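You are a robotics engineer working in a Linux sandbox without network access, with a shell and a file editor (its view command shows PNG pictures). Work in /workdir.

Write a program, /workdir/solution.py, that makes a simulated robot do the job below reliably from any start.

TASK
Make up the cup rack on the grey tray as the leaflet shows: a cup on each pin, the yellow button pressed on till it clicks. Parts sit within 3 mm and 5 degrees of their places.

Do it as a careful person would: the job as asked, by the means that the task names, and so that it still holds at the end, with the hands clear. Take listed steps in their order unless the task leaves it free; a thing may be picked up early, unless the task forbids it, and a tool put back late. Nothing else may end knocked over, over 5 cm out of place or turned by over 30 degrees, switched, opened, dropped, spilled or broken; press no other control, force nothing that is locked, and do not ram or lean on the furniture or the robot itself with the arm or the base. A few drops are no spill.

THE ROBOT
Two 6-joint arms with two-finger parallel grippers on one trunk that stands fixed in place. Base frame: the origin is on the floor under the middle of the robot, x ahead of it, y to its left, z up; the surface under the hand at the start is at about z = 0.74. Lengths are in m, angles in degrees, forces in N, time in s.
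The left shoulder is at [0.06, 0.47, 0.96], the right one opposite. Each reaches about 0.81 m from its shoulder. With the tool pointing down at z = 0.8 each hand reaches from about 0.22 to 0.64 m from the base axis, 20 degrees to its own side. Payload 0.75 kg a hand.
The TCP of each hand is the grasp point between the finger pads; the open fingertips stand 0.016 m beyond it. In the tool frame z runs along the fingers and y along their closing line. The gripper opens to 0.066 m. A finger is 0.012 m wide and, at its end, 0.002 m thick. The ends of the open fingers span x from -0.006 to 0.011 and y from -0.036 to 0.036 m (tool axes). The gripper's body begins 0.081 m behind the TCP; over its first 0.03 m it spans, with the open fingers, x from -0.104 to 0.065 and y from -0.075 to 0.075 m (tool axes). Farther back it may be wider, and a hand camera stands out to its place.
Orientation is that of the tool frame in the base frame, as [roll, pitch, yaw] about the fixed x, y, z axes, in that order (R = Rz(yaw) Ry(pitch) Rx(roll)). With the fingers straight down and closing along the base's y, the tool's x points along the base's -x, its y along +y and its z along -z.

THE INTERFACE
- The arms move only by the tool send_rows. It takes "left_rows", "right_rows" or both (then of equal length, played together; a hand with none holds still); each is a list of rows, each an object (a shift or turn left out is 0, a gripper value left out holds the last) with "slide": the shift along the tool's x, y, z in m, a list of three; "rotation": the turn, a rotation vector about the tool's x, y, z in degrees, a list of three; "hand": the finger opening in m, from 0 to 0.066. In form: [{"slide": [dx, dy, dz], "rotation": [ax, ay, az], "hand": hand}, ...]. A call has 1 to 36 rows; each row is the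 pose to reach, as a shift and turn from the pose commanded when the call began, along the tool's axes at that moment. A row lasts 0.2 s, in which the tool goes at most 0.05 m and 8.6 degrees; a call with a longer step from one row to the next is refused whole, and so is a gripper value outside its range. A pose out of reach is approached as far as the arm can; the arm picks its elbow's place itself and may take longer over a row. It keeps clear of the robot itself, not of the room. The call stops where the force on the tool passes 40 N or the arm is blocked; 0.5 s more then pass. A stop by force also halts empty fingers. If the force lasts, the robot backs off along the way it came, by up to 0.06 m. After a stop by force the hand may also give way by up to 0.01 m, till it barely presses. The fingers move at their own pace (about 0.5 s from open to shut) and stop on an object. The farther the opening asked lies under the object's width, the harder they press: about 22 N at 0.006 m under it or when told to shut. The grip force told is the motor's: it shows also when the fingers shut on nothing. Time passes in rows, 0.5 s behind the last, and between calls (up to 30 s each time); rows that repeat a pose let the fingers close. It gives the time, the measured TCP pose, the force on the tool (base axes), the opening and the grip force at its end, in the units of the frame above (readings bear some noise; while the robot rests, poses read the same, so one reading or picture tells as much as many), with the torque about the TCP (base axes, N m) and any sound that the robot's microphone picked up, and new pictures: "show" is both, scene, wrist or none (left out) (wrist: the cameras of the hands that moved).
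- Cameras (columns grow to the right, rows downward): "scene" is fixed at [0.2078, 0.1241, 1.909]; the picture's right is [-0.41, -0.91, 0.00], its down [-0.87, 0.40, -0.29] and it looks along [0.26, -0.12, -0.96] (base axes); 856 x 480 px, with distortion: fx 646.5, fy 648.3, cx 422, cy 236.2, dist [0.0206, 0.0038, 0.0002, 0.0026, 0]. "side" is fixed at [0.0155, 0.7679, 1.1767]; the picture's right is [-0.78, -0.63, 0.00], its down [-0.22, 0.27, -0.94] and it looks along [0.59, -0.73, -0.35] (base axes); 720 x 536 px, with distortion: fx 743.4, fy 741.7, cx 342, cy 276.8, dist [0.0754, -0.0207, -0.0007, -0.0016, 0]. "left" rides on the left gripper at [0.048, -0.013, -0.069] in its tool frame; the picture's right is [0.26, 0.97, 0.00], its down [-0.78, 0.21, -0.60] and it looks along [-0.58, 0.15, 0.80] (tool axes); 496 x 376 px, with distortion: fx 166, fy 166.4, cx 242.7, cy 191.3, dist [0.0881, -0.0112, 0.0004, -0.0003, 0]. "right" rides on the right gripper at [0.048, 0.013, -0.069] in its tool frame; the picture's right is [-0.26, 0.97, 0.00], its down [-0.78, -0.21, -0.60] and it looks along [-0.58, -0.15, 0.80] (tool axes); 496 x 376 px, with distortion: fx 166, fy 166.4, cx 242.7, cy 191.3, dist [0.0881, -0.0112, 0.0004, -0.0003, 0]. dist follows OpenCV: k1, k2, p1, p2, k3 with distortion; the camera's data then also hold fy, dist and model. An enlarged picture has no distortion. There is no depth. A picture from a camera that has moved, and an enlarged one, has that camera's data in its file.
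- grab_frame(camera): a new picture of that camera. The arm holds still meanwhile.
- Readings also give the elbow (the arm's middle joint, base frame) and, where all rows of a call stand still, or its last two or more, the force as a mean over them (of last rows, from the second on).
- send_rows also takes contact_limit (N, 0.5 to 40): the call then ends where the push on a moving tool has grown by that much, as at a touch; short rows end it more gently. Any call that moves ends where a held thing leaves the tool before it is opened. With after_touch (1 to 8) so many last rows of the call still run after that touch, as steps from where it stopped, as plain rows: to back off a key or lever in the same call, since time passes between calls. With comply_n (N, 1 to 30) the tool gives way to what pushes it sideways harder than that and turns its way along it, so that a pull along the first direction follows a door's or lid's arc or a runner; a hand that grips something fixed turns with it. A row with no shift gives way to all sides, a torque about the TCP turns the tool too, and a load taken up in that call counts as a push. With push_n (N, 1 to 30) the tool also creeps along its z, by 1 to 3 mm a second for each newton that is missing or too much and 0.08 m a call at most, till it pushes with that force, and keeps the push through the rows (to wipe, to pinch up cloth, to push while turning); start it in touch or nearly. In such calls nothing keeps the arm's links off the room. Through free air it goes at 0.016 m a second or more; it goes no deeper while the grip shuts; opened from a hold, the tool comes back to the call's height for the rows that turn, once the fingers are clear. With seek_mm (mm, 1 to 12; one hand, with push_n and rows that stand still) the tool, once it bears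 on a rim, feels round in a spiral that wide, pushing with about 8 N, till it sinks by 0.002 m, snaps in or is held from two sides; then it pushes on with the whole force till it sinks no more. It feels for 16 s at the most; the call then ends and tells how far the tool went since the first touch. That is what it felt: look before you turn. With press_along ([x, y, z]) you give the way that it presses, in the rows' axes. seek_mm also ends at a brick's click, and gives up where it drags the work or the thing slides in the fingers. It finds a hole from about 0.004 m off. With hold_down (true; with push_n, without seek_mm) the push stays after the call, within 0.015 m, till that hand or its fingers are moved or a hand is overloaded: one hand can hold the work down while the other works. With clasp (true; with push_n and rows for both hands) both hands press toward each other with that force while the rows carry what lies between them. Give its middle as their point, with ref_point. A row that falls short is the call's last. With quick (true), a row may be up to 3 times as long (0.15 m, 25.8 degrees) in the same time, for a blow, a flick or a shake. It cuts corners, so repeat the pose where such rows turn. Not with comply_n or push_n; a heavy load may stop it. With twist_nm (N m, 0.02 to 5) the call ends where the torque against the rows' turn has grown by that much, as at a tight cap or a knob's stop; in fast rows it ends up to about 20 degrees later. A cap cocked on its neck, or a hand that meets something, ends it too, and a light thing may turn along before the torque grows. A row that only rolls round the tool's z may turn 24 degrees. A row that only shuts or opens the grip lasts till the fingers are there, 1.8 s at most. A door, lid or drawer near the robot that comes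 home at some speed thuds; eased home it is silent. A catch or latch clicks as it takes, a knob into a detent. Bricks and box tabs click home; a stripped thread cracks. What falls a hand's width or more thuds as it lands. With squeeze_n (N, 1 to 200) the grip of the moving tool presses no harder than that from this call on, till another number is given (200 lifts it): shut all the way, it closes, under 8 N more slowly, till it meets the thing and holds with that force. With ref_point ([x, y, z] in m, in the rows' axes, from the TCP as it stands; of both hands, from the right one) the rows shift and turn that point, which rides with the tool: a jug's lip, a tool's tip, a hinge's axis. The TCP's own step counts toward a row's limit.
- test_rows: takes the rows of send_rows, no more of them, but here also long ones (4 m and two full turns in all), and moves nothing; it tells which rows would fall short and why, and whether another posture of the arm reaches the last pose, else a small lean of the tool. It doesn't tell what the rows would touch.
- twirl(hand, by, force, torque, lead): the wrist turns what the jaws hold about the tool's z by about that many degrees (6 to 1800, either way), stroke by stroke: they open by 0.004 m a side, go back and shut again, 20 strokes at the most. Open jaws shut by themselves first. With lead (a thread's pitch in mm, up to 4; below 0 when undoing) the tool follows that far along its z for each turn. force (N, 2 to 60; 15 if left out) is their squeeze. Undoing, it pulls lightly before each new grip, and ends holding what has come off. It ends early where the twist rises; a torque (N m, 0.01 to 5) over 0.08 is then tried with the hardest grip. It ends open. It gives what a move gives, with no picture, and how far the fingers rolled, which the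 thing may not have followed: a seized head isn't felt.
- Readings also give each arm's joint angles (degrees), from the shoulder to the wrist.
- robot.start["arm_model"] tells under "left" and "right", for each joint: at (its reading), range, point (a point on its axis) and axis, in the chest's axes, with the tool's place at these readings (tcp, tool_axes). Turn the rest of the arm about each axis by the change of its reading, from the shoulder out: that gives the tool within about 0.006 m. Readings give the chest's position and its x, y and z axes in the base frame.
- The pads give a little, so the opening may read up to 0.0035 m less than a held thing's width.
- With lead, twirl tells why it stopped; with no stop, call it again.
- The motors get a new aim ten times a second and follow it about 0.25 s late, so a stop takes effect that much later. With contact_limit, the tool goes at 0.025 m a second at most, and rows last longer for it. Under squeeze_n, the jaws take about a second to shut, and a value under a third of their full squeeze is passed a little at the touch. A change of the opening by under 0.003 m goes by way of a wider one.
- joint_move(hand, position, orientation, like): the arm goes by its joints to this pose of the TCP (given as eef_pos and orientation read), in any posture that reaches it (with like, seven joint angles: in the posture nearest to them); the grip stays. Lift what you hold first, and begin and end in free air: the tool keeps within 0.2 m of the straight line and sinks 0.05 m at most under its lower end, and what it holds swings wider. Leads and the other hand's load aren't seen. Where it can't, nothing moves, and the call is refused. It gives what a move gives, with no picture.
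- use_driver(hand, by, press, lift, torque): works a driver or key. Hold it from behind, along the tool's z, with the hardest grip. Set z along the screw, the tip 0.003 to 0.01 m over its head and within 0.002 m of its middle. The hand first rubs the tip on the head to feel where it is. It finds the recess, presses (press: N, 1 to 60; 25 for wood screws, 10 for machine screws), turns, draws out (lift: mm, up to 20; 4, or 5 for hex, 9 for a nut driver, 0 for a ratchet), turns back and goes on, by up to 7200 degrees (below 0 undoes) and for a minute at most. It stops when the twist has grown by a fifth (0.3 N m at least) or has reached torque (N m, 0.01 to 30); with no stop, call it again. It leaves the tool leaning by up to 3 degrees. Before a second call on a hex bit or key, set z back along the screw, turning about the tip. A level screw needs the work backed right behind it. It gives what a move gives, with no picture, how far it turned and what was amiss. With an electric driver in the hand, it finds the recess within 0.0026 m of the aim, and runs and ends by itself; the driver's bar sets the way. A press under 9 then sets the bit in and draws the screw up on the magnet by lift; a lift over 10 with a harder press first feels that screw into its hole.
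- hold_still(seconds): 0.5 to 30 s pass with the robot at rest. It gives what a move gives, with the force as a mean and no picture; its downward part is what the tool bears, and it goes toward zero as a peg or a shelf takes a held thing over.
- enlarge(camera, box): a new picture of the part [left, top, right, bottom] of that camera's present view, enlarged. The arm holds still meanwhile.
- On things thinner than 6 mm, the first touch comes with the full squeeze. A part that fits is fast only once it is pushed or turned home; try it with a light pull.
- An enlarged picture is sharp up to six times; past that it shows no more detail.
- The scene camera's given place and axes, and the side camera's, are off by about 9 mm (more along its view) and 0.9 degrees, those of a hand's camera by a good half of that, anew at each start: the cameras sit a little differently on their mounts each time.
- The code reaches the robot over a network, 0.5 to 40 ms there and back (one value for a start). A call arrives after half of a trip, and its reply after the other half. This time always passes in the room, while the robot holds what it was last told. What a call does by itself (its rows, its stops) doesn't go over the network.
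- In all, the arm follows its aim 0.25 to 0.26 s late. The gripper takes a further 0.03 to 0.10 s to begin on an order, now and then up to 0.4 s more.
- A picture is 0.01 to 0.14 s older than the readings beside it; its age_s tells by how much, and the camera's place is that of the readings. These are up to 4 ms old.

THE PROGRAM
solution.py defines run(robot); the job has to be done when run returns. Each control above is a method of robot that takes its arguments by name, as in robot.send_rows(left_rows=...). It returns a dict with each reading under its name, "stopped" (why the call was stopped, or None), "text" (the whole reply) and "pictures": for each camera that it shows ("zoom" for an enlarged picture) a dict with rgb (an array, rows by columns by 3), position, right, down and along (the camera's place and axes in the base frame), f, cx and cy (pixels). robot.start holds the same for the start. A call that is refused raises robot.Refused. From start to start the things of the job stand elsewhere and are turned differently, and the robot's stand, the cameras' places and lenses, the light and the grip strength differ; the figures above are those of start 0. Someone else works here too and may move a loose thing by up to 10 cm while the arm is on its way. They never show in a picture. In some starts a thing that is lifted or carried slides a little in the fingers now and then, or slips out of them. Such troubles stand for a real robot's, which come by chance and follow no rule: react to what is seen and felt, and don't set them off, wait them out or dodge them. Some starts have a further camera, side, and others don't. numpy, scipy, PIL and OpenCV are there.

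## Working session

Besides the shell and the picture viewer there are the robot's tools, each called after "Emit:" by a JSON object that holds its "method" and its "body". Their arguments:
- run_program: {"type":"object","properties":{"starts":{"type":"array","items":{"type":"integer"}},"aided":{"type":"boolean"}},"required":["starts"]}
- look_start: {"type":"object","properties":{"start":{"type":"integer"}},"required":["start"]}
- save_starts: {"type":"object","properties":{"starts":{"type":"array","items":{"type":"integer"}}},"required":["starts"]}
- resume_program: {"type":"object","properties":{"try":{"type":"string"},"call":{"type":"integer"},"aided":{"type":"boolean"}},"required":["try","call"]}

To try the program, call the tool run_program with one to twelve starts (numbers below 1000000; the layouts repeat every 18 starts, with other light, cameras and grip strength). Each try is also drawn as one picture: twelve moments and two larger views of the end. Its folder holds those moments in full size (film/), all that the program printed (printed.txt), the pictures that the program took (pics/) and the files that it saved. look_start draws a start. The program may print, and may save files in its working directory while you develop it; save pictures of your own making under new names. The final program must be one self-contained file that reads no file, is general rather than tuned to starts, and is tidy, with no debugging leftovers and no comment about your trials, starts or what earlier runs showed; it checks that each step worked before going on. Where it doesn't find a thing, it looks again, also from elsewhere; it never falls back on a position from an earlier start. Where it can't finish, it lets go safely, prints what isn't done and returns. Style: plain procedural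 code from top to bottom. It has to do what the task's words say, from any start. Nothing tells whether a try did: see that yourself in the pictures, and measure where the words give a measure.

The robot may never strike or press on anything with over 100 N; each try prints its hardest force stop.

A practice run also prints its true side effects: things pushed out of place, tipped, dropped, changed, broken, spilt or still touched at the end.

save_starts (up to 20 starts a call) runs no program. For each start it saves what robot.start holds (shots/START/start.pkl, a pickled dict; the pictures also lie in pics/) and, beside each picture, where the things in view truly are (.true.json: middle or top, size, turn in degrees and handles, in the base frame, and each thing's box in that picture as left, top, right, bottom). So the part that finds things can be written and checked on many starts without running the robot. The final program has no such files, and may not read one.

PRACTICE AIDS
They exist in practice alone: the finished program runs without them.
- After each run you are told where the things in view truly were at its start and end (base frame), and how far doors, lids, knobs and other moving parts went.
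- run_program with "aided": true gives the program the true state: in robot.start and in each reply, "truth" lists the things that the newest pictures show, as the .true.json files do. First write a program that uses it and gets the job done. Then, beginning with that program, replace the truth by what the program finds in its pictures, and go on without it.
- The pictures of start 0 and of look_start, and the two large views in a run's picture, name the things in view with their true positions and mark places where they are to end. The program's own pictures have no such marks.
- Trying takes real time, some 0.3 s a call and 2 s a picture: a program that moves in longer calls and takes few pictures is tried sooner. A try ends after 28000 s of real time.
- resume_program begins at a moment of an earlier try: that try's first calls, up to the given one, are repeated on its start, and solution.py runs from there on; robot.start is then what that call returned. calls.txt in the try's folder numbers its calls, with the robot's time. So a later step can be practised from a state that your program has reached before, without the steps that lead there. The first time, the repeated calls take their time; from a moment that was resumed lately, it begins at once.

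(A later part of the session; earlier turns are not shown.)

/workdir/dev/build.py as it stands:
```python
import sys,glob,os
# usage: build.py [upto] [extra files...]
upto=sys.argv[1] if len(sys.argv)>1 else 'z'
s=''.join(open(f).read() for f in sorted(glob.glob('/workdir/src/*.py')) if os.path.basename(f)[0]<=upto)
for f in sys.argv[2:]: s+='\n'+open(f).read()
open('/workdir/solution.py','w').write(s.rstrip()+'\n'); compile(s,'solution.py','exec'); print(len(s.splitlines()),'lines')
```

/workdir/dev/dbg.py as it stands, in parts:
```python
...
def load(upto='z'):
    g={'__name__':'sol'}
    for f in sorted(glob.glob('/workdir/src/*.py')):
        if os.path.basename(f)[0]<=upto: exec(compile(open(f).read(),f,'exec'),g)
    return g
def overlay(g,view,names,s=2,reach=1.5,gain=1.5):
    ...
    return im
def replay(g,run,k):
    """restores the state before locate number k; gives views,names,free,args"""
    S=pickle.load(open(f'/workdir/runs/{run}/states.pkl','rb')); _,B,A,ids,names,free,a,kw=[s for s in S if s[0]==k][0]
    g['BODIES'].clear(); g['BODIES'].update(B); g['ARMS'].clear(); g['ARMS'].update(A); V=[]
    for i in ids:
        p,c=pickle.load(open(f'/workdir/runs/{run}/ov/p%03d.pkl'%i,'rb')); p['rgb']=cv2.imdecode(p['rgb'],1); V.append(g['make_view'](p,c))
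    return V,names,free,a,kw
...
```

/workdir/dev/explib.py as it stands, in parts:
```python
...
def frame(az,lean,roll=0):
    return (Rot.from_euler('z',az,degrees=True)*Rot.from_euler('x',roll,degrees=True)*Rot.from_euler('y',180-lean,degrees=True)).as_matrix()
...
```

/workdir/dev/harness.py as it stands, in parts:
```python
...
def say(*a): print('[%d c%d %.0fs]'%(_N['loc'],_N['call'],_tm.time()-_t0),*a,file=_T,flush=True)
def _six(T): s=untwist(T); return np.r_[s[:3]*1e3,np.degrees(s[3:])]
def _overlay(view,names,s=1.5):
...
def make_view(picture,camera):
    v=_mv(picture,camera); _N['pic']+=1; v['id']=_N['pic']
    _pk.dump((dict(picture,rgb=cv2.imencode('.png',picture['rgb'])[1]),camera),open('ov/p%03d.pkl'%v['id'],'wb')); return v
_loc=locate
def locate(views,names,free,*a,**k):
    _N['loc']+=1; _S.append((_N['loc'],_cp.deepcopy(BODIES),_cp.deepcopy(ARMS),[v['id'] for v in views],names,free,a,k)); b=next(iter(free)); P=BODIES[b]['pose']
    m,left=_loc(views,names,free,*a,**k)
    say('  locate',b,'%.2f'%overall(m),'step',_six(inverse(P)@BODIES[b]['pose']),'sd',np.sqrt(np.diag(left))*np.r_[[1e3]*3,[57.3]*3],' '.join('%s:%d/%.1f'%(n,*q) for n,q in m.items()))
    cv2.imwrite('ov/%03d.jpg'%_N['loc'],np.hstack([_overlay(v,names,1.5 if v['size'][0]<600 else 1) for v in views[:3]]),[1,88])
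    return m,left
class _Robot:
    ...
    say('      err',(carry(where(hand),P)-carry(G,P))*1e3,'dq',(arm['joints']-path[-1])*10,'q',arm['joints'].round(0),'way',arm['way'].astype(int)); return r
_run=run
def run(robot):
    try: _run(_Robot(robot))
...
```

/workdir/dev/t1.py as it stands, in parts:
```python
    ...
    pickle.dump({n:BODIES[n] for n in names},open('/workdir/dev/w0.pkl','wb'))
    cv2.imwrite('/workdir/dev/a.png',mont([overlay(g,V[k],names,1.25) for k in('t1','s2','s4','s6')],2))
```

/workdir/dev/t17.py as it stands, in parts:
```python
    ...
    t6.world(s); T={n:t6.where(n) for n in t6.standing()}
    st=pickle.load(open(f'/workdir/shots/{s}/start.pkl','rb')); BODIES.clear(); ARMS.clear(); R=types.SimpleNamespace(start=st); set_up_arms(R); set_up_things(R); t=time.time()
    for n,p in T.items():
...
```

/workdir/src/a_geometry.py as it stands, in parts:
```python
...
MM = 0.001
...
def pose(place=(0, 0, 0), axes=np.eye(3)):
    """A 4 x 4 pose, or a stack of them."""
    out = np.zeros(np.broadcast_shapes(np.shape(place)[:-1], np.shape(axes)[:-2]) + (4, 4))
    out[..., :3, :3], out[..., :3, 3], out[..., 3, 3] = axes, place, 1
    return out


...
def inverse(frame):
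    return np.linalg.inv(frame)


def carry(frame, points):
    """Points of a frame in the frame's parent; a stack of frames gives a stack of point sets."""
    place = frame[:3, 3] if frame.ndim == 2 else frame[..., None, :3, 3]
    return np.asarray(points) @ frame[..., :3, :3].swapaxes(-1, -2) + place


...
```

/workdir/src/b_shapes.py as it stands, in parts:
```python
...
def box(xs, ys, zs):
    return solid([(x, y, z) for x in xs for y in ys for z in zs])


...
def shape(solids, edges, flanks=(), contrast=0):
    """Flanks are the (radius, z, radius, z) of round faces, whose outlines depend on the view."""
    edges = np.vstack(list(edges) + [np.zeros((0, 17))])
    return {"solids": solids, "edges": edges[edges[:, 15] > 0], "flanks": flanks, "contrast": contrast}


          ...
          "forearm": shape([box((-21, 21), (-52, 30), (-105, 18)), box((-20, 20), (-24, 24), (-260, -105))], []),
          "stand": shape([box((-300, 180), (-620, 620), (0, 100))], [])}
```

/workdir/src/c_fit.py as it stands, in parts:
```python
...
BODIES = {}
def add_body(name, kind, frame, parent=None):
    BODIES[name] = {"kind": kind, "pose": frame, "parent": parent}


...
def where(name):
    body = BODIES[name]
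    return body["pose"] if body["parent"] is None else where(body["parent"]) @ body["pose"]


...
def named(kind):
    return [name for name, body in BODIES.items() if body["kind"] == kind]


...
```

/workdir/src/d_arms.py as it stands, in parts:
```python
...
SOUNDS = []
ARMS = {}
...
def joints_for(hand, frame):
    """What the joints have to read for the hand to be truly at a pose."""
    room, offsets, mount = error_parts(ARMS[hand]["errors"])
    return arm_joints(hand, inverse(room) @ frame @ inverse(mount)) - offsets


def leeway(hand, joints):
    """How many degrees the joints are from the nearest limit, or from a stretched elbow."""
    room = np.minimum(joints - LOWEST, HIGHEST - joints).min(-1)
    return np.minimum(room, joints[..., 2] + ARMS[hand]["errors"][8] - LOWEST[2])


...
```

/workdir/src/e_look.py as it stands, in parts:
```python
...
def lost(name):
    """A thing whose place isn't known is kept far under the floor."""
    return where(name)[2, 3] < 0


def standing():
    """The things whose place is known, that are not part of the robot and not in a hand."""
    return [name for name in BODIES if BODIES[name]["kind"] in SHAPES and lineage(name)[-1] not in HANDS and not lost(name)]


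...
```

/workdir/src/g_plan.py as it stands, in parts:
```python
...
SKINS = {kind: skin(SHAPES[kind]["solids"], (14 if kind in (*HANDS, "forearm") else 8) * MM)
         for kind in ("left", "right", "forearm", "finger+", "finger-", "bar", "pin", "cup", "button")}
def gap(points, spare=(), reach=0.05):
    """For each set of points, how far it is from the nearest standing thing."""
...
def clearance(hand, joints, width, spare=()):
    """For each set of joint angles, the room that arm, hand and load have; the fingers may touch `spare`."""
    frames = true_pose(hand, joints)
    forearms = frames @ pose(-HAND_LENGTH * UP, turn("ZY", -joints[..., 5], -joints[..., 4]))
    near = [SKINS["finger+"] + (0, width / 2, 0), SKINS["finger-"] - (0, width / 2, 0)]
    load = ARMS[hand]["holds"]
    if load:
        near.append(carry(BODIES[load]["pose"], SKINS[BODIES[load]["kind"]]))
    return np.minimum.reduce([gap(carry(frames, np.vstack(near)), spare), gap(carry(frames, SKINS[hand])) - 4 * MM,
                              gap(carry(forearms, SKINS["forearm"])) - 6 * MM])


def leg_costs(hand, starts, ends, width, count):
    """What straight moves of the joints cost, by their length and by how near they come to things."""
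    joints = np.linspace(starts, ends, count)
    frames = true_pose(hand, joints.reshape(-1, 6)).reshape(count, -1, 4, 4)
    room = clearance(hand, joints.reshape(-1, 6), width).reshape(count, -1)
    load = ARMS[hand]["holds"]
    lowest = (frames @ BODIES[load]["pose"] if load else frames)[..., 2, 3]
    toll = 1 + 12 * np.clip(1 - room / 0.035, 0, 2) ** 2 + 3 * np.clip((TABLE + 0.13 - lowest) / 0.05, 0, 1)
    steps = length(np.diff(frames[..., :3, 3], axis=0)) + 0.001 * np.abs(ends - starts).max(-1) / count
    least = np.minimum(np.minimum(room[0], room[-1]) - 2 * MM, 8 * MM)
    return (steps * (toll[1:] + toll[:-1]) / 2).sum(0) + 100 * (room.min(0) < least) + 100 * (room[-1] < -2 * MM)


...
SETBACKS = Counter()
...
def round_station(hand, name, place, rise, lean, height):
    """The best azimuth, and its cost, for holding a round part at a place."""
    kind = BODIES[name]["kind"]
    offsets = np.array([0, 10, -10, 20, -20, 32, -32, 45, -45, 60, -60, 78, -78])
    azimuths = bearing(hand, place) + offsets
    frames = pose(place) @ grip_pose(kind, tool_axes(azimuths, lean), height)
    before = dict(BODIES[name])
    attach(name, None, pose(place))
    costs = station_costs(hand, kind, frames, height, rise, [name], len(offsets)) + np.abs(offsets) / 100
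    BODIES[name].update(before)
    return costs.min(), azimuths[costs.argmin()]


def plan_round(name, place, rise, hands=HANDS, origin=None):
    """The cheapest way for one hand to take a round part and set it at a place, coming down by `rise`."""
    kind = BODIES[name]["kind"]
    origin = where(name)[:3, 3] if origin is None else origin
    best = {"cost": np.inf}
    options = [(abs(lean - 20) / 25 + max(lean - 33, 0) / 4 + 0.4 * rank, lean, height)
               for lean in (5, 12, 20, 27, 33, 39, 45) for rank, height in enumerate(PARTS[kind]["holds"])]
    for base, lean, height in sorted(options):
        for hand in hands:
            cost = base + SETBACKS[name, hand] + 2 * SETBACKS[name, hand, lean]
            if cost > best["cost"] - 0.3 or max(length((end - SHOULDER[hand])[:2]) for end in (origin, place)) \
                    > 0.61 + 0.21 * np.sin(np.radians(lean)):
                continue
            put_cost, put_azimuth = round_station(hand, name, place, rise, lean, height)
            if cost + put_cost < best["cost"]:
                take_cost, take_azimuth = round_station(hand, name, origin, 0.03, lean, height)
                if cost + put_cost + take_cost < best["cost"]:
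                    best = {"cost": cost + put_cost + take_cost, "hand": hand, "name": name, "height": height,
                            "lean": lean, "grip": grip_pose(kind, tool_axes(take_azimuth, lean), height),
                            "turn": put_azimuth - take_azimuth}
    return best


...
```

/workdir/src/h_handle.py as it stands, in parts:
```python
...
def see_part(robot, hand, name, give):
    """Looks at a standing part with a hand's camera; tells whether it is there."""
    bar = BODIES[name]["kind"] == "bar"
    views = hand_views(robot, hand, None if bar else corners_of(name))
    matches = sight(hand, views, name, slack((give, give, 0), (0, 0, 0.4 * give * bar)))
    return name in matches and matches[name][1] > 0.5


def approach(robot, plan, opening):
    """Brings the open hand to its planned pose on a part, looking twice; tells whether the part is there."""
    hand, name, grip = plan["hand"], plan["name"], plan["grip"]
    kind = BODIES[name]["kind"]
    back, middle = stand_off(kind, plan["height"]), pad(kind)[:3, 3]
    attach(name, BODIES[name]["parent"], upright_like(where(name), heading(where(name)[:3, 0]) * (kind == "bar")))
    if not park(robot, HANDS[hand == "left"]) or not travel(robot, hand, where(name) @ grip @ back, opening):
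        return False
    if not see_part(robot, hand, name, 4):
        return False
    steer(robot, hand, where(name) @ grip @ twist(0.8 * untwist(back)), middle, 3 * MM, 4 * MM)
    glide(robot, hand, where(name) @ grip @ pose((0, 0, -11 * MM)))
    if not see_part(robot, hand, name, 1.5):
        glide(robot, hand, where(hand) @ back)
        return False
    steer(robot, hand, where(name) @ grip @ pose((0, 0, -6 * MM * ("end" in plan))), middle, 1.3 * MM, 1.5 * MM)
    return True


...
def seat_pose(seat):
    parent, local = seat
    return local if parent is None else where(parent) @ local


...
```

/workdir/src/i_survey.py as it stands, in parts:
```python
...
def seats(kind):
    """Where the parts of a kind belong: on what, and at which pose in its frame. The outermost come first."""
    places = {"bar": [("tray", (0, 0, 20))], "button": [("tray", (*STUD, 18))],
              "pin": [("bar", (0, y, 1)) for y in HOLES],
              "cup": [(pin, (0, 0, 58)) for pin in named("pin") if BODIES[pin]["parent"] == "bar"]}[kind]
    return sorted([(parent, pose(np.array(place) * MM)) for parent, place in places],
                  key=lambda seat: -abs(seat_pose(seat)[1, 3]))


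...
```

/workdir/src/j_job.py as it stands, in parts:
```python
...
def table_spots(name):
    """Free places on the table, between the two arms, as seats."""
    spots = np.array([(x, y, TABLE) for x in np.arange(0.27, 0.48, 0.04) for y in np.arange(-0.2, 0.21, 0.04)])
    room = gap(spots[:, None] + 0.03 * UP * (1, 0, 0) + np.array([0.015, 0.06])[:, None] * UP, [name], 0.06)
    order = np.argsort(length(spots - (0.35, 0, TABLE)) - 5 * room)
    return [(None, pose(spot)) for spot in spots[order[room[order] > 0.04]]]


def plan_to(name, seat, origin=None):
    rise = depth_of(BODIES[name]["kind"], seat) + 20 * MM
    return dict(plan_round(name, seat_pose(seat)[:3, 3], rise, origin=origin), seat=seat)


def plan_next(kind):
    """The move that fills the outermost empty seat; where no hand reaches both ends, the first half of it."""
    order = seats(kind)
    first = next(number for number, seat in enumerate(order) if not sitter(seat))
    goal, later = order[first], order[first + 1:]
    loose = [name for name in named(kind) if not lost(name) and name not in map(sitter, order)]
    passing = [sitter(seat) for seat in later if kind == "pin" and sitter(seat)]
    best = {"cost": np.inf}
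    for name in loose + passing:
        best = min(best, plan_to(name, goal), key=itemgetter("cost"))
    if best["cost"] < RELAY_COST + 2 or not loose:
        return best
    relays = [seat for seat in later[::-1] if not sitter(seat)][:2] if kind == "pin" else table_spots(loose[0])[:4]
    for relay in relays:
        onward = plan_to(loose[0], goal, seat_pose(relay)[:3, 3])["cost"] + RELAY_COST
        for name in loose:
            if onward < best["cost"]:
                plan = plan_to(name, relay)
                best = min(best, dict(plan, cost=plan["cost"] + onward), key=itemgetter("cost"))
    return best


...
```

```bash
cd /workdir && python3 - <<'E'
p='/workdir/src/b_shapes.py'; s=open(p).read()
s=s.replace('''          "stand": shape(''','''          "full rack": shape([box((-22, 22), (-162, 162), (38, 167))], []),
          "stand": shape(''')
open(p,'w').write(s)
p='/workdir/src/g_plan.py'; s=open(p).read()
old=s[s.index("    return np.minimum.reduce([gap(carry(frames, np.vstack(near))"):s.index("def leg_costs")]
s=s.replace(old,'''    body = np.minimum(gap(carry(frames, SKINS[hand])), gap(carry(forearms, SKINS["forearm"])))
    return np.minimum(gap(carry(frames, np.vstack(near)), spare), np.maximum(body - 5 * MM, 0.4 * body))


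''')
s=s.replace("np.array([0, 10, -10, 20, -20, 32, -32, 45, -45, 60, -60, 78, -78])","np.array([0, 3, -3, 7, -7, 13, -13, 21, -21, 32, -32, 45, -45, 60, -60, 78, -78])")
s=s.replace("for lean in (5, 12, 20, 27, 33, 39, 45) for rank","for lean in (5, 12, 20, 27, 33, 37, 41, 44, 47, 51) for rank")
open(p,'w').write(s)
p='/workdir/src/j_job.py'; s=open(p).read()
s=s.replace('''def plan_next(kind):''','''def plan_clearing():
    """A move to a free place for a cup that would be hard to get at behind the full rack, if there is one."""
    add_body("full rack", "full rack", pose(), "tray")
    cups = [name for name in named("cup") if not lost(name) and not BODIES[name]["parent"]]
    hard = [name for name in cups if plan_to(name, (None, where(name)))["cost"] > 8 and SETBACKS[name] < 2]
    del BODIES["full rack"]
    plans = [plan_to(name, spot) for name in hard for spot in table_spots(name)[:3]]
    return min(plans + [{"cost": np.inf}], key=itemgetter("cost"))


def plan_next(kind):''')
s=s.replace('''    order = seats(kind)
    first =''','''    order = seats(kind)
    if kind == "pin" and not any(map(sitter, order)):
        best = plan_clearing()
        if "hand" in best:
            SETBACKS[best["name"]] += 1
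            return best
    first =''')
open(p,'w').write(s)
p='/workdir/dev/t17.py'; s=open(p).read()
s=s.replace("BODIES.clear(); ARMS.clear();","BODIES.clear(); ARMS.clear(); SETBACKS.clear();")
open(p,'w').write(s)
E
cd dev; (python3 t17.py 0 1 2 3 4 5 6 7 8 > o1.txt 2>&1 &) ; python3 t17.py 9 10 11 12 13 14 15 16 17 > o2.txt 2>&1; sleep 8; cat o1.txt o2.txt
```

```text
0 9s  b*R12:12 bL20:2 p*R20:5 pL20:0 pR20:0 pR33:1 pR20:0 pR20:0 cL20:0 c*L20:5 cR20:0 cL20:0 cL37:3 cL27:2
1 3s  bR5:2 pR20:0 pR20:0 pR20:0 pR20:0 pR20:0 cR20:0 cR33:2 c*L20:5 cR20:0 cL41:4 cL33:1
2 10s  bL12:3 pL20:0 pL33:1 pL37:3 pL41:4 pR33:1 cL20:0 cL20:1 cL12:1 cL12:1 cL20:1
3 4s  bR12:3 pR20:0 pR20:0 pR20:0 pR27:1 pR20:0 cR20:1 c*L20:5 cR20:0 cL44:5 cL20:0 cL33:1
4 4s  bR27:4 pR20:0 pR20:0 pR37:3 pR20:0 pR27:1 c*L20:5 cR20:0 c*L20:5 cR20:0 cL20:0 cL33:1 cL20:1
5 5s  bR37:7 p*R20:5 pL20:0 pR20:0 pR33:1 pR20:0 pR20:0 cL20:0 c*L20:5 cR20:0 cL20:0 cL37:3 cL27:2
6 3s  bR20:3 pR20:0 pR20:0 pR20:0 pR37:2 pR27:1 cR20:0 cR20:0 c*L20:6 cR20:1 cL27:1 cL37:5
7 4s  bR20:3 pR20:0 pR20:0 pR20:0 pR27:1 pR20:0 cR20:0 c*L20:5 cR20:0 cL44:5 cL20:0 cL33:2
8 4s  bR37:6 c*L41:6 p*R20:5 pL20:0 pR20:0 pR33:2 pR20:0 pR20:0 cL20:0 cR20:0 cL20:0 cL37:3 cL27:2
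9 5s  bR37:6 p*R20:5 pL20:0 pR20:0 pR33:1 pR20:0 pR20:0 cL20:0 cR41:4 cL20:1 cL37:3 cL27:1
10 3s  bR20:2 pR20:0 pR20:0 pR20:0 pR27:1 pR20:0 cR20:0 c*L20:5 cR20:0 cL44:4 cL20:0 cL33:1
11 4s  bR41:8 pR20:0 pR20:0 pR20:0 pR27:1 pR20:0 cR27:1 cR41:5 cL44:5 cL20:0 cL33:2
12 8s  b*R12:8 bL12:2 p*R20:5 pL20:0 pR20:0 pR33:1 pR20:0 pR20:0 cL20:0 cR20:0 cL20:0 cL37:3 cL27:2
13 5s  bR20:3 pR20:0 pR20:0 pR20:0 pR27:1 pR20:0 c*L20:5 cR20:0 c*L20:5 cR20:0 cL44:5 cL20:0 cL33:2
14 5s  b*R47:19 bL20:2 p*R20:5 pL27:0 p*R20:6 pL27:1 pR41:4 pR27:0 pR20:0 cL20:0 cL12:1 cL12:1 cL27:1 cL33:2
15 3s  bR12:3 pR20:0 pR20:0 pR20:0 pR27:1 pR20:0 cR20:0 c*L20:5 cR20:0 cL44:5 cL20:0 cL33:2
16 6s  bR5:2 pR20:0 pR20:0 pR20:0 pR20:0 pR20:0 cR20:0 cR20:1 c*L20:5 cR20:0 cL41:4 cL27:1
17 5s  b*R20:7 bL20:2 pL33:1 pL44:5 p*R33:6 pL27:1 pR44:6 pR33:1 cL20:0 cL20:1 cL20:0 cL20:1 cL33:2
```

```bash
cd /workdir && python3 - <<'E'
p='/workdir/src/i_survey.py'; s=open(p).read()
s=s.replace('''    """Where the parts of a kind belong: on what, and at which pose in its frame. The outermost come first."""''','''    """Where the parts of a kind belong: on what, and at which pose in its frame.

    Pins go in from the outside, which leaves both hands a hole to hand over by; cups from the inside.
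    """''')
s=s.replace('''key=lambda seat: -abs(seat_pose(seat)[1, 3]))''','''key=lambda seat: abs(seat_pose(seat)[1, 3]), reverse=kind == "pin")''')
open(p,'w').write(s)
E
cd dev; (python3 t17.py 0 1 2 3 4 5 6 7 8 > o1.txt 2>&1 &) ; python3 t17.py 9 10 11 12 13 14 15 16 17 > o2.txt 2>&1; sleep 8; cat o1.txt o2.txt
```

```text
0 10s  b*R12:12 bL20:2 p*R20:5 pL20:0 pR20:0 pR33:1 pR20:0 pR20:0 cL27:1 cL37:4 cL20:0 c*L20:5 cR20:0 cL20:1
1 4s  bR5:2 pR20:0 pR20:0 pR20:0 pR20:0 pR20:0 cL27:0 cR20:0 cR33:1 c*L20:5 cR20:0 c*L33:7 cR20:0
2 8s  bL12:3 pL20:0 pL33:1 pL37:3 pL41:4 pR33:1 cL20:0 cL20:0 cL20:0 cL20:1 cL12:1
3 5s  bR12:3 pR20:0 pR20:0 pR20:0 pR27:1 pR20:0 cL33:1 cL20:0 cR20:1 c*L33:6 cR20:0 c*L33:6 cR20:0
4 4s  bR27:4 pR20:0 pR20:0 pR37:3 pR20:0 pR27:1 cL20:0 cL33:2 cL20:0 c*L20:5 cR20:0 c*L20:6 cR20:0
5 7s  bR37:7 p*R20:5 pL20:0 pR20:0 pR33:1 pR20:0 pR20:0 cL27:0 cL37:4 cL20:0 c*L20:5 cR20:0 cL12:1
6 3s  bR20:3 pR20:0 pR20:0 pR20:0 pR37:2 pR27:1 cR33:1 cL27:0 c*L20:5 cR20:0 c*L20:5 cR20:0 c*L20:5 cR20:0
7 5s  bR20:3 pR20:0 pR20:0 pR20:0 pR27:1 pR20:0 cR27:0 cL20:0 cL44:6 c*L20:5 cR20:0 c*L20:5 cR20:0
8 5s  bR37:6 c*L41:6 p*R20:5 pL20:0 pR20:0 pR33:2 pR20:0 pR20:0 cL27:1 cR20:0 cL20:0 c*L20:5 cR20:0 cL20:1
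9 6s  bR37:6 p*R20:5 pL20:0 pR20:0 pR33:1 pR20:0 pR20:0 cL27:1 cR41:4 cL20:0 c*L20:5 cR20:0 cL20:0
10 4s  bR20:2 pR20:0 pR20:0 pR20:0 pR27:1 pR20:0 cR27:0 cL20:0 cL44:6 c*L20:5 cR20:0 c*L27:6 cR20:0
11 5s  bR41:8 pR20:0 pR20:0 pR20:0 pR27:1 pR20:0 cR27:1 cL20:0 cR41:5 c*L20:5 cR20:0 c*L20:5 cR20:0
12 8s  b*R12:8 bL12:2 p*R20:5 pL20:0 pR20:0 pR33:1 pR20:0 pR20:0 cR27:1 cR27:1 cL20:0 c*L12:6 cR20:0 cL12:1
13 4s  bR20:3 pR20:0 pR20:0 pR20:0 pR27:1 pR20:0 cL33:1 cL20:0 cL44:7 c*L20:5 cR20:0 c*L20:6 cR20:0
14 6s  b*R47:19 bL20:2 p*R20:5 pL27:0 p*R20:6 pL27:1 pR41:4 pR27:0 pR20:0 cL33:1 cL20:0 cL20:0 cL12:1 cL12:1
15 4s  bR12:3 pR20:0 pR20:0 pR20:0 pR27:1 pR20:0 cR27:0 cL20:0 cL44:6 c*L20:5 cR20:0 c*L20:5 cR20:0
16 6s  bR5:2 pR20:0 pR20:0 pR20:0 pR20:0 pR20:0 cL27:0 cR20:0 c*L20:5 cR20:0 c*L20:5 cR20:0 c*L20:6 cR20:0
17 4s  b*R20:7 bL20:2 pL33:1 pL44:5 p*R33:6 pL27:1 pR44:6 pR33:1 cL33:1 cL20:0 cL20:0 cL20:0 cL12:1
```

```bash
cd /workdir && python3 - <<'E'
p='/workdir/src/i_survey.py'; s=open(p).read()
s=s.replace('''    """Where the parts of a kind belong: on what, and at which pose in its frame.

    Pins go in from the outside, which leaves both hands a hole to hand over by; cups from the inside.
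    """''','''    """Where the parts of a kind belong: on what, and at which pose in its frame. The outermost come first."""''')
s=s.replace('''key=lambda seat: abs(seat_pose(seat)[1, 3]), reverse=kind == "pin")''','''key=lambda seat: -abs(seat_pose(seat)[1, 3]))''')
open(p,'w').write(s)
p='/workdir/src/h_handle.py'; s=open(p).read()
s=s.replace('''    if not see_part(robot, hand, name, 4):
        return False
''','''    if not see_part(robot, hand, name, 4):
        return False
    joints = joints_for(hand, where(name) @ grip)
    if leeway(hand, joints) < -5 or clearance(hand, joints[None], opening, [name])[0] < -MM:
        return False
''')
open(p,'w').write(s)
p='/workdir/dev/harness.py'; s=open(p).read()
s=s.replace('''_run=run
''','''def _wrap(name,before=None,after=None):
    f=globals().get(name)
    if f is None: return
    def w(*a,**k):
        if before: say('>>',name,before(*a,**k))
        r=f(*a,**k)
        if after: say('<<',name,after(r,*a,**k))
        return r
    globals()[name]=w
def _plan(p): return ' '.join('%s=%s'%(k,('%.1f'%v if isinstance(v,float) else v)) for k,v in p.items() if k in('name','hand','cost','lean','height','turn'))+(' seat %s %s'%(p['seat'][0],p['seat'][1][:3,3]*1e3) if 'seat' in p else '')
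_wrap('try_plan',lambda r,p:_plan(p),lambda x,r,p:(x,p.get('name')))
_wrap('slide_bar',lambda r,p:_plan(p),lambda x,r,p:(x,_six(inverse(p['end'])@where('bar'))))
_wrap('approach',None,lambda x,*a:x); _wrap('pick',None,lambda x,*a:bool(x)); _wrap('press',None,lambda x,*a:(x,SOUNDS))
_wrap('travel',None,lambda x,r,h,*a:(x,h))
_wrap('lower',None,lambda x,r,h,seat,y:(x,_six(inverse(seat_pose(seat))@where(ARMS[h]['holds']))[:5]))
_wrap('off_seat',None,lambda x,n,seat:'%s %.1f %s'%(n,x*1e3,_six(inverse(seat_pose(seat))@where(n))[:5]))
_wrap('look_with_hand',None,lambda x,r,h,s:(x,h,s))
_wrap('find',None,lambda x,v,n,f:(n,'lost' if lost(n) else where(n)[:2,3]*1e3))
_fit=fit; _L={}
def fit(views,names,*a,**k):
    r=_fit(views,names,*a,**k); _L['m']=r[0]; return r
_sh=shows; _SH=[]
def shows(view,name,*a):
    r=_sh(view,name,*a); _SH.append('%s:%d/%.2f%s'%(name,*_L['m'][name],'' if r else '!!')); return r
_lfa=look_from_above
def look_from_above(robot):
    _SH.clear(); v=_lfa(robot); _N['loc']+=1; _S.append((_N['loc'],_cp.deepcopy(BODIES),_cp.deepcopy(ARMS),[v['id']],[],{},(),{}))
    say('== survey',' '.join(_SH),'LOST',[n for n in BODIES if lost(n)]); cv2.imwrite('ov/%03d.jpg'%_N['loc'],_overlay(v,[n for n in standing() if n!='stand'],1),[1,88]); return v
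_run=run
''')
s=s.replace("""    cv2.imwrite('ov/%03d.jpg'%_N['loc'],np.hstack([_overlay(v,names,1.5 if v['size'][0]<600 else 1) for v in views[:3]]),[1,88])
""","")
s=s.replace("""; cv2.imwrite('ov/%03d.jpg'%_N['loc'],_overlay(v,[n for n in standing() if n!='stand'],1),[1,88]); return v""","; return v")
s=s.replace("""    m,left=_loc(views,names,free,*a,**k)
""","""    m,left=_loc(views,names,free,*a,**k); _S[-1]+=({n:BODIES[n]['pose'] for n in free},)
""").replace("[v['id']],[],{},(),{}))","[v['id']],[n for n in standing() if n!='stand'],{},(),{},{}))")
s=s.replace("cv2.imencode('.png',picture['rgb'])[1]","cv2.imencode('.png',picture['rgb'],[16,1])[1]")
open(p,'w').write(s)
p='/workdir/dev/dbg.py'; s=open(p).read()
s=s.replace("def replay(g,run,k):","def replay(g,run,k,after=False):").replace("_,B,A,ids,names,free,a,kw=[s for s in S if s[0]==k][0]","_,B,A,ids,names,free,a,kw,*post=[s for s in S if s[0]==k][0]\n    if after:\n        for n,p in post[0].items(): B[n]['pose']=p")
open(p,'w').write(s)
E
cat > dev/ov.py <<'E'
# usage: ov.py run k [k...]  -> dev/a.png (overlays after the fit)
from dbg import *
g=load('z'); I=[]
for k in sys.argv[2:]:
    V,names,free,a,kw=replay(g,sys.argv[1],int(k),True)
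    ims=[overlay(g,v,names,1.5 if v['size'][0]<600 else 1) for v in V]; H=max(len(i) for i in ims)
    im=np.hstack([cv2.copyMakeBorder(i,0,H-len(i),0,0,0) for i in ims]); cv2.putText(im,k,(5,25),0,.9,(0,0,255),2); I.append(im)
W=max(i.shape[1] for i in I)
if W<900 and len(I)>1:
    H=max(len(i) for i in I); I=[cv2.copyMakeBorder(i,0,H-len(i),0,W-i.shape[1],0) for i in I]; I+=[I[0]*0]*(len(I)%2); I=[np.hstack(I[k:k+2]) for k in range(0,len(I),2)]; W*=2
cv2.imwrite('/workdir/dev/a.png',np.vstack([cv2.copyMakeBorder(i,0,0,0,W-i.shape[1],0) for i in I]))
E
python3 dev/build.py z dev/harness.py; df -h /workdir | tail -1
```

```text
1775 lines
/dev/vda        252G  2.1G   80G   3% /
```

Emit:
{"method": "run_program", "body": {"starts": [19,22,26,32]}}

```text
start 19: the program ran to its end; ended at 823 s after 561 calls; force stops 0; side effects: none; picture: runs/017_start19/film.png
truly, at the start (base frame, m): rack bar middle [0.628, -0.213, 0.749], turned -96.0 degrees; mandrel pin middle [0.4, -0.465, 0.824], turned -64.0 degrees; trimmed cup middle [0.573, 0.107, 0.784], turned 28.0 degrees; mandrel pin middle [0.453, -0.438, 0.824], turned -64.0 degrees; trimmed cup middle [0.299, -0.189, 0.784], turned 160.0 degrees; mandrel pin middle [0.507, -0.411, 0.824], turned -64.0 degrees; trimmed cup middle [0.289, 0.182, 0.784], turned -46.0 degrees; mandrel pin middle [0.453, -0.505, 0.824], turned -64.0 degrees; trimmed cup middle [0.463, 0.203, 0.784], turned -133.0 degrees; mandrel pin middle [0.507, -0.478, 0.824], turned -64.0 degrees; trimmed cup middle [0.656, 0.112, 0.784], turned -98.0 degrees; lot button middle [0.332, -0.333, 0.748], turned 128.0 degrees; grey set-up tray middle [0.488, -0.14, 0.761], turned -90.0 degrees; pin block middle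 [0.467, -0.465, 0.755], turned -64.0 degrees
truly, at the end (base frame, m): rack bar middle [0.488, -0.14, 0.769], turned -90.0 degrees; mandrel pin middle [0.488, -0.28, 0.832], turned -37.0 degrees; trimmed cup middle [0.487, -0.138, 0.863], turned 17.0 degrees; mandrel pin middle [0.488, -0.139, 0.832], turned -52.0 degrees; trimmed cup middle [0.489, -0.279, 0.863], turned 113.0 degrees; mandrel pin middle [0.487, 0.0, 0.832], turned -12.0 degrees; trimmed cup middle [0.49, -0.211, 0.863], turned -42.0 degrees; mandrel pin middle [0.488, -0.21, 0.832], turned -48.0 degrees; trimmed cup middle [0.487, -0.002, 0.863], turned -127.0 degrees; mandrel pin middle [0.487, -0.07, 0.832], turned 3.0 degrees; trimmed cup middle [0.488, -0.07, 0.863], turned -126.0 degrees; lot button middle [0.442, -0.035, 0.766], turned 118.0 degrees; brown mailer right front ear middle [0.376, 0.775, 0.741], turned to -0.0 degrees (shut 90.0, open 0.0); brown mailer front wall middle [0.375, 0.89, 0.741], turned to 0.0 degrees (shut 90.0, open 0.0); core plate middle [0.443, -0.73, 0.749], turned -90.0 degrees
truly, parts that move: brown mailer right front ear turns from 90 (shut) to 0 (open) degrees: -0 at the start, -0 to -0 on the way, -0 at the end; brown mailer front wall turns from 90 (shut) to 0 (open) degrees: 0 at the start, 0 to 0 on the way, 0 at the end; brown mailer right outer wall turns from 90 (shut) to 0 (open) degrees: -0 at the start, -0 to -0 on the way, -0 at the end; brown mailer right inner wall turns from 90 (shut) to 0 (open) degrees: 0 at the start, 0 to 0 on the way, 0 at the end; brown mailer right wall top turns from 90 (shut) to 0 (open) degrees: 0 at the start, 0 to 0 on the way, 0 at the end

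start 22: the program ran to its end; ended at 875 s after 376 calls; force stops 0; side effects: none; picture: runs/017_start22/film.png
truly, at the start (base frame, m): rack bar middle [0.305, 0.052, 0.749], turned 103.0 degrees; mandrel pin middle [0.51, -0.319, 0.824], turned -74.0 degrees; trimmed cup middle [0.685, 0.372, 0.784], turned -50.0 degrees; mandrel pin middle [0.567, -0.303, 0.824], turned -74.0 degrees; trimmed cup middle [0.438, 0.199, 0.784], turned 63.0 degrees; mandrel pin middle [0.625, -0.286, 0.824], turned -74.0 degrees; trimmed cup middle [0.588, 0.365, 0.784], turned 115.0 degrees; mandrel pin middle [0.555, -0.369, 0.824], turned -74.0 degrees; trimmed cup middle [0.405, 0.351, 0.784], turned 168.0 degrees; mandrel pin middle [0.613, -0.352, 0.824], turned -74.0 degrees; trimmed cup middle [0.545, 0.263, 0.784], turned -152.0 degrees; lot button middle [0.331, -0.301, 0.748], turned 87.0 degrees; core plate middle [0.443, -0.63, 0.749], turned -90.0 degrees; mould base middle [0.488, -0.88, 0.805], turned -90.0 degrees; grey set-up tray middle [0.488, -0.04, 0.761], turned -90.0 degrees; stripper plate middle [0.538, -0.63, 0.745], turned -90.0 degrees
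truly, at the end (base frame, m): rack bar middle [0.489, -0.039, 0.769], turned 90.0 degrees; mandrel pin middle [0.51, -0.319, 0.824], turned -74.0 degrees; trimmed cup middle [0.685, 0.372, 0.784], turned -50.0 degrees; mandrel pin middle [0.567, -0.303, 0.824], turned -74.0 degrees; trimmed cup middle [0.438, 0.199, 0.784], turned 63.0 degrees; mandrel pin middle [0.625, -0.286, 0.824], turned -74.0 degrees; trimmed cup middle [0.588, 0.365, 0.784], turned 115.0 degrees; mandrel pin middle [0.555, -0.369, 0.824], turned -74.0 degrees; trimmed cup middle [0.405, 0.351, 0.784], turned 168.0 degrees; mandrel pin middle [0.613, -0.352, 0.824], turned -74.0 degrees; trimmed cup middle [0.545, 0.263, 0.784], turned -152.0 degrees; lot button middle [0.442, 0.065, 0.766], turned 12.0 degrees; brown mailer right front ear middle [0.376, 0.875, 0.741], turned to -0.0 degrees (shut 90.0, open 0.0)
truly, parts that move: brown mailer right front ear turns from 90 (shut) to 0 (open) degrees: -0 at the start, -0 to -0 on the way, -0 at the end; brown mailer right inner wall turns from 90 (shut) to 0 (open) degrees: 0 at the start, 0 to 0 on the way, 0 at the end
Not done: 5 x pin not in place.
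Not done: 5 x cup not in place.

start 26: the program ran to its end; ended at 276 s after 127 calls; force stops 0; side effects: none; picture: runs/017_start26/film.png
truly, at the start (base frame, m): rack bar middle [0.641, 0.253, 0.749], turned 90.0 degrees; mandrel pin middle [0.395, -0.239, 0.824], turned -95.0 degrees; trimmed cup middle [0.495, 0.378, 0.784], turned -179.0 degrees; mandrel pin middle [0.455, -0.244, 0.824], turned -95.0 degrees; trimmed cup middle [0.426, 0.369, 0.784], turned -106.0 degrees; mandrel pin middle [0.515, -0.249, 0.824], turned -95.0 degrees; trimmed cup middle [0.318, -0.027, 0.784], turned 116.0 degrees; mandrel pin middle [0.42, -0.301, 0.824], turned -95.0 degrees; trimmed cup middle [0.631, 0.02, 0.784], turned -136.0 degrees; mandrel pin middle [0.48, -0.306, 0.824], turned -95.0 degrees; trimmed cup middle [0.339, 0.29, 0.784], turned -125.0 degrees; lot button middle [0.674, -0.173, 0.748], turned 61.0 degrees; mould base middle [0.488, -0.83, 0.805], turned -90.0 degrees; grey set-up tray middle [0.488, 0.01, 0.761], turned -90.0 degrees; core plate middle [0.443, -0.58, 0.749], turned -90.0 degrees; riser block middle [0.448, -1.005, 0.762], turned -90.0 degrees
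truly, at the end (base frame, m): rack bar middle [0.487, 0.01, 0.769], turned 90.0 degrees; mandrel pin middle [0.395, -0.239, 0.824], turned -95.0 degrees; trimmed cup middle [0.495, 0.378, 0.784], turned -179.0 degrees; mandrel pin middle [0.455, -0.244, 0.824], turned -95.0 degrees; trimmed cup middle [0.426, 0.369, 0.784], turned -106.0 degrees; mandrel pin middle [0.515, -0.249, 0.824], turned -95.0 degrees; trimmed cup middle [0.318, -0.027, 0.784], turned 116.0 degrees; mandrel pin middle [0.42, -0.301, 0.824], turned -95.0 degrees; trimmed cup middle [0.631, 0.02, 0.784], turned -136.0 degrees; mandrel pin middle [0.48, -0.306, 0.824], turned -95.0 degrees; trimmed cup middle [0.339, 0.29, 0.784], turned -125.0 degrees; lot button middle [0.674, -0.173, 0.748], turned 61.0 degrees; brown mailer right front ear middle [0.376, 0.925, 0.741], turned to -0.0 degrees (shut 90.0, open 0.0)
truly, parts that move: brown mailer right front ear turns from 90 (shut) to 0 (open) degrees: -0 at the start, -0 to -0 on the way, -0 at the end; brown mailer right inner wall turns from 90 (shut) to 0 (open) degrees: 0 at the start, 0 to 0 on the way, 0 at the end; brown mailer right wall top turns from 90 (shut) to 0 (open) degrees: 0 at the start, 0 to 0 on the way, 0 at the end
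Not done: 1 x button not in place.
Not done: 5 x pin not in place.
Not done: 5 x cup not in place.

start 32: the program ran to its end; ended at 1170 s after 635 calls; force stops 0; side effects: none; picture: runs/017_start32/film.png
truly, at the start (base frame, m): rack bar middle [0.638, 0.184, 0.749], turned -88.0 degrees; mandrel pin middle [0.443, -0.229, 0.824], turned -64.0 degrees; trimmed cup middle [0.28, 0.25, 0.784], turned -146.0 degrees; mandrel pin middle [0.497, -0.203, 0.824], turned -64.0 degrees; trimmed cup middle [0.358, 0.402, 0.784], turned 67.0 degrees; mandrel pin middle [0.55, -0.176, 0.824], turned -64.0 degrees; trimmed cup middle [0.373, 0.296, 0.784], turned -47.0 degrees; mandrel pin middle [0.496, -0.27, 0.824], turned -64.0 degrees; trimmed cup middle [0.505, 0.534, 0.784], turned 101.0 degrees; mandrel pin middle [0.55, -0.243, 0.824], turned -64.0 degrees; trimmed cup middle [0.723, 0.355, 0.784], turned 9.0 degrees; lot button middle [0.624, -0.017, 0.748], turned 83.0 degrees; grey set-up tray middle [0.488, 0.11, 0.761], turned -90.0 degrees; pin block middle [0.51, -0.23, 0.755], turned -64.0 degrees
truly, at the end (base frame, m): rack bar middle [0.483, 0.119, 0.769], turned -91.0 degrees; mandrel pin middle [0.486, 0.259, 0.832], turned 169.0 degrees; trimmed cup middle [0.28, 0.25, 0.784], turned -146.0 degrees; mandrel pin middle [0.481, -0.021, 0.832], turned 100.0 degrees; trimmed cup middle [0.358, 0.402, 0.784], turned 67.0 degrees; mandrel pin middle [0.685, 0.165, 0.754], turned -176.0 degrees; trimmed cup middle [0.373, 0.296, 0.784], turned -47.0 degrees; mandrel pin middle [0.485, 0.188, 0.832], turned -114.0 degrees; trimmed cup middle [0.505, 0.534, 0.784], turned 101.0 degrees; mandrel pin middle [0.484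, 0.119, 0.832], turned -12.0 degrees; trimmed cup middle [0.723, 0.355, 0.784], turned 9.0 degrees; lot button middle [0.438, 0.224, 0.766], turned -149.0 degrees; riser block middle [0.448, -0.905, 0.762], turned -90.0 degrees
Not done: 1 x button not in place.
Not done: 1 x pin not in place.
Not done: 5 x cup not in place.
```

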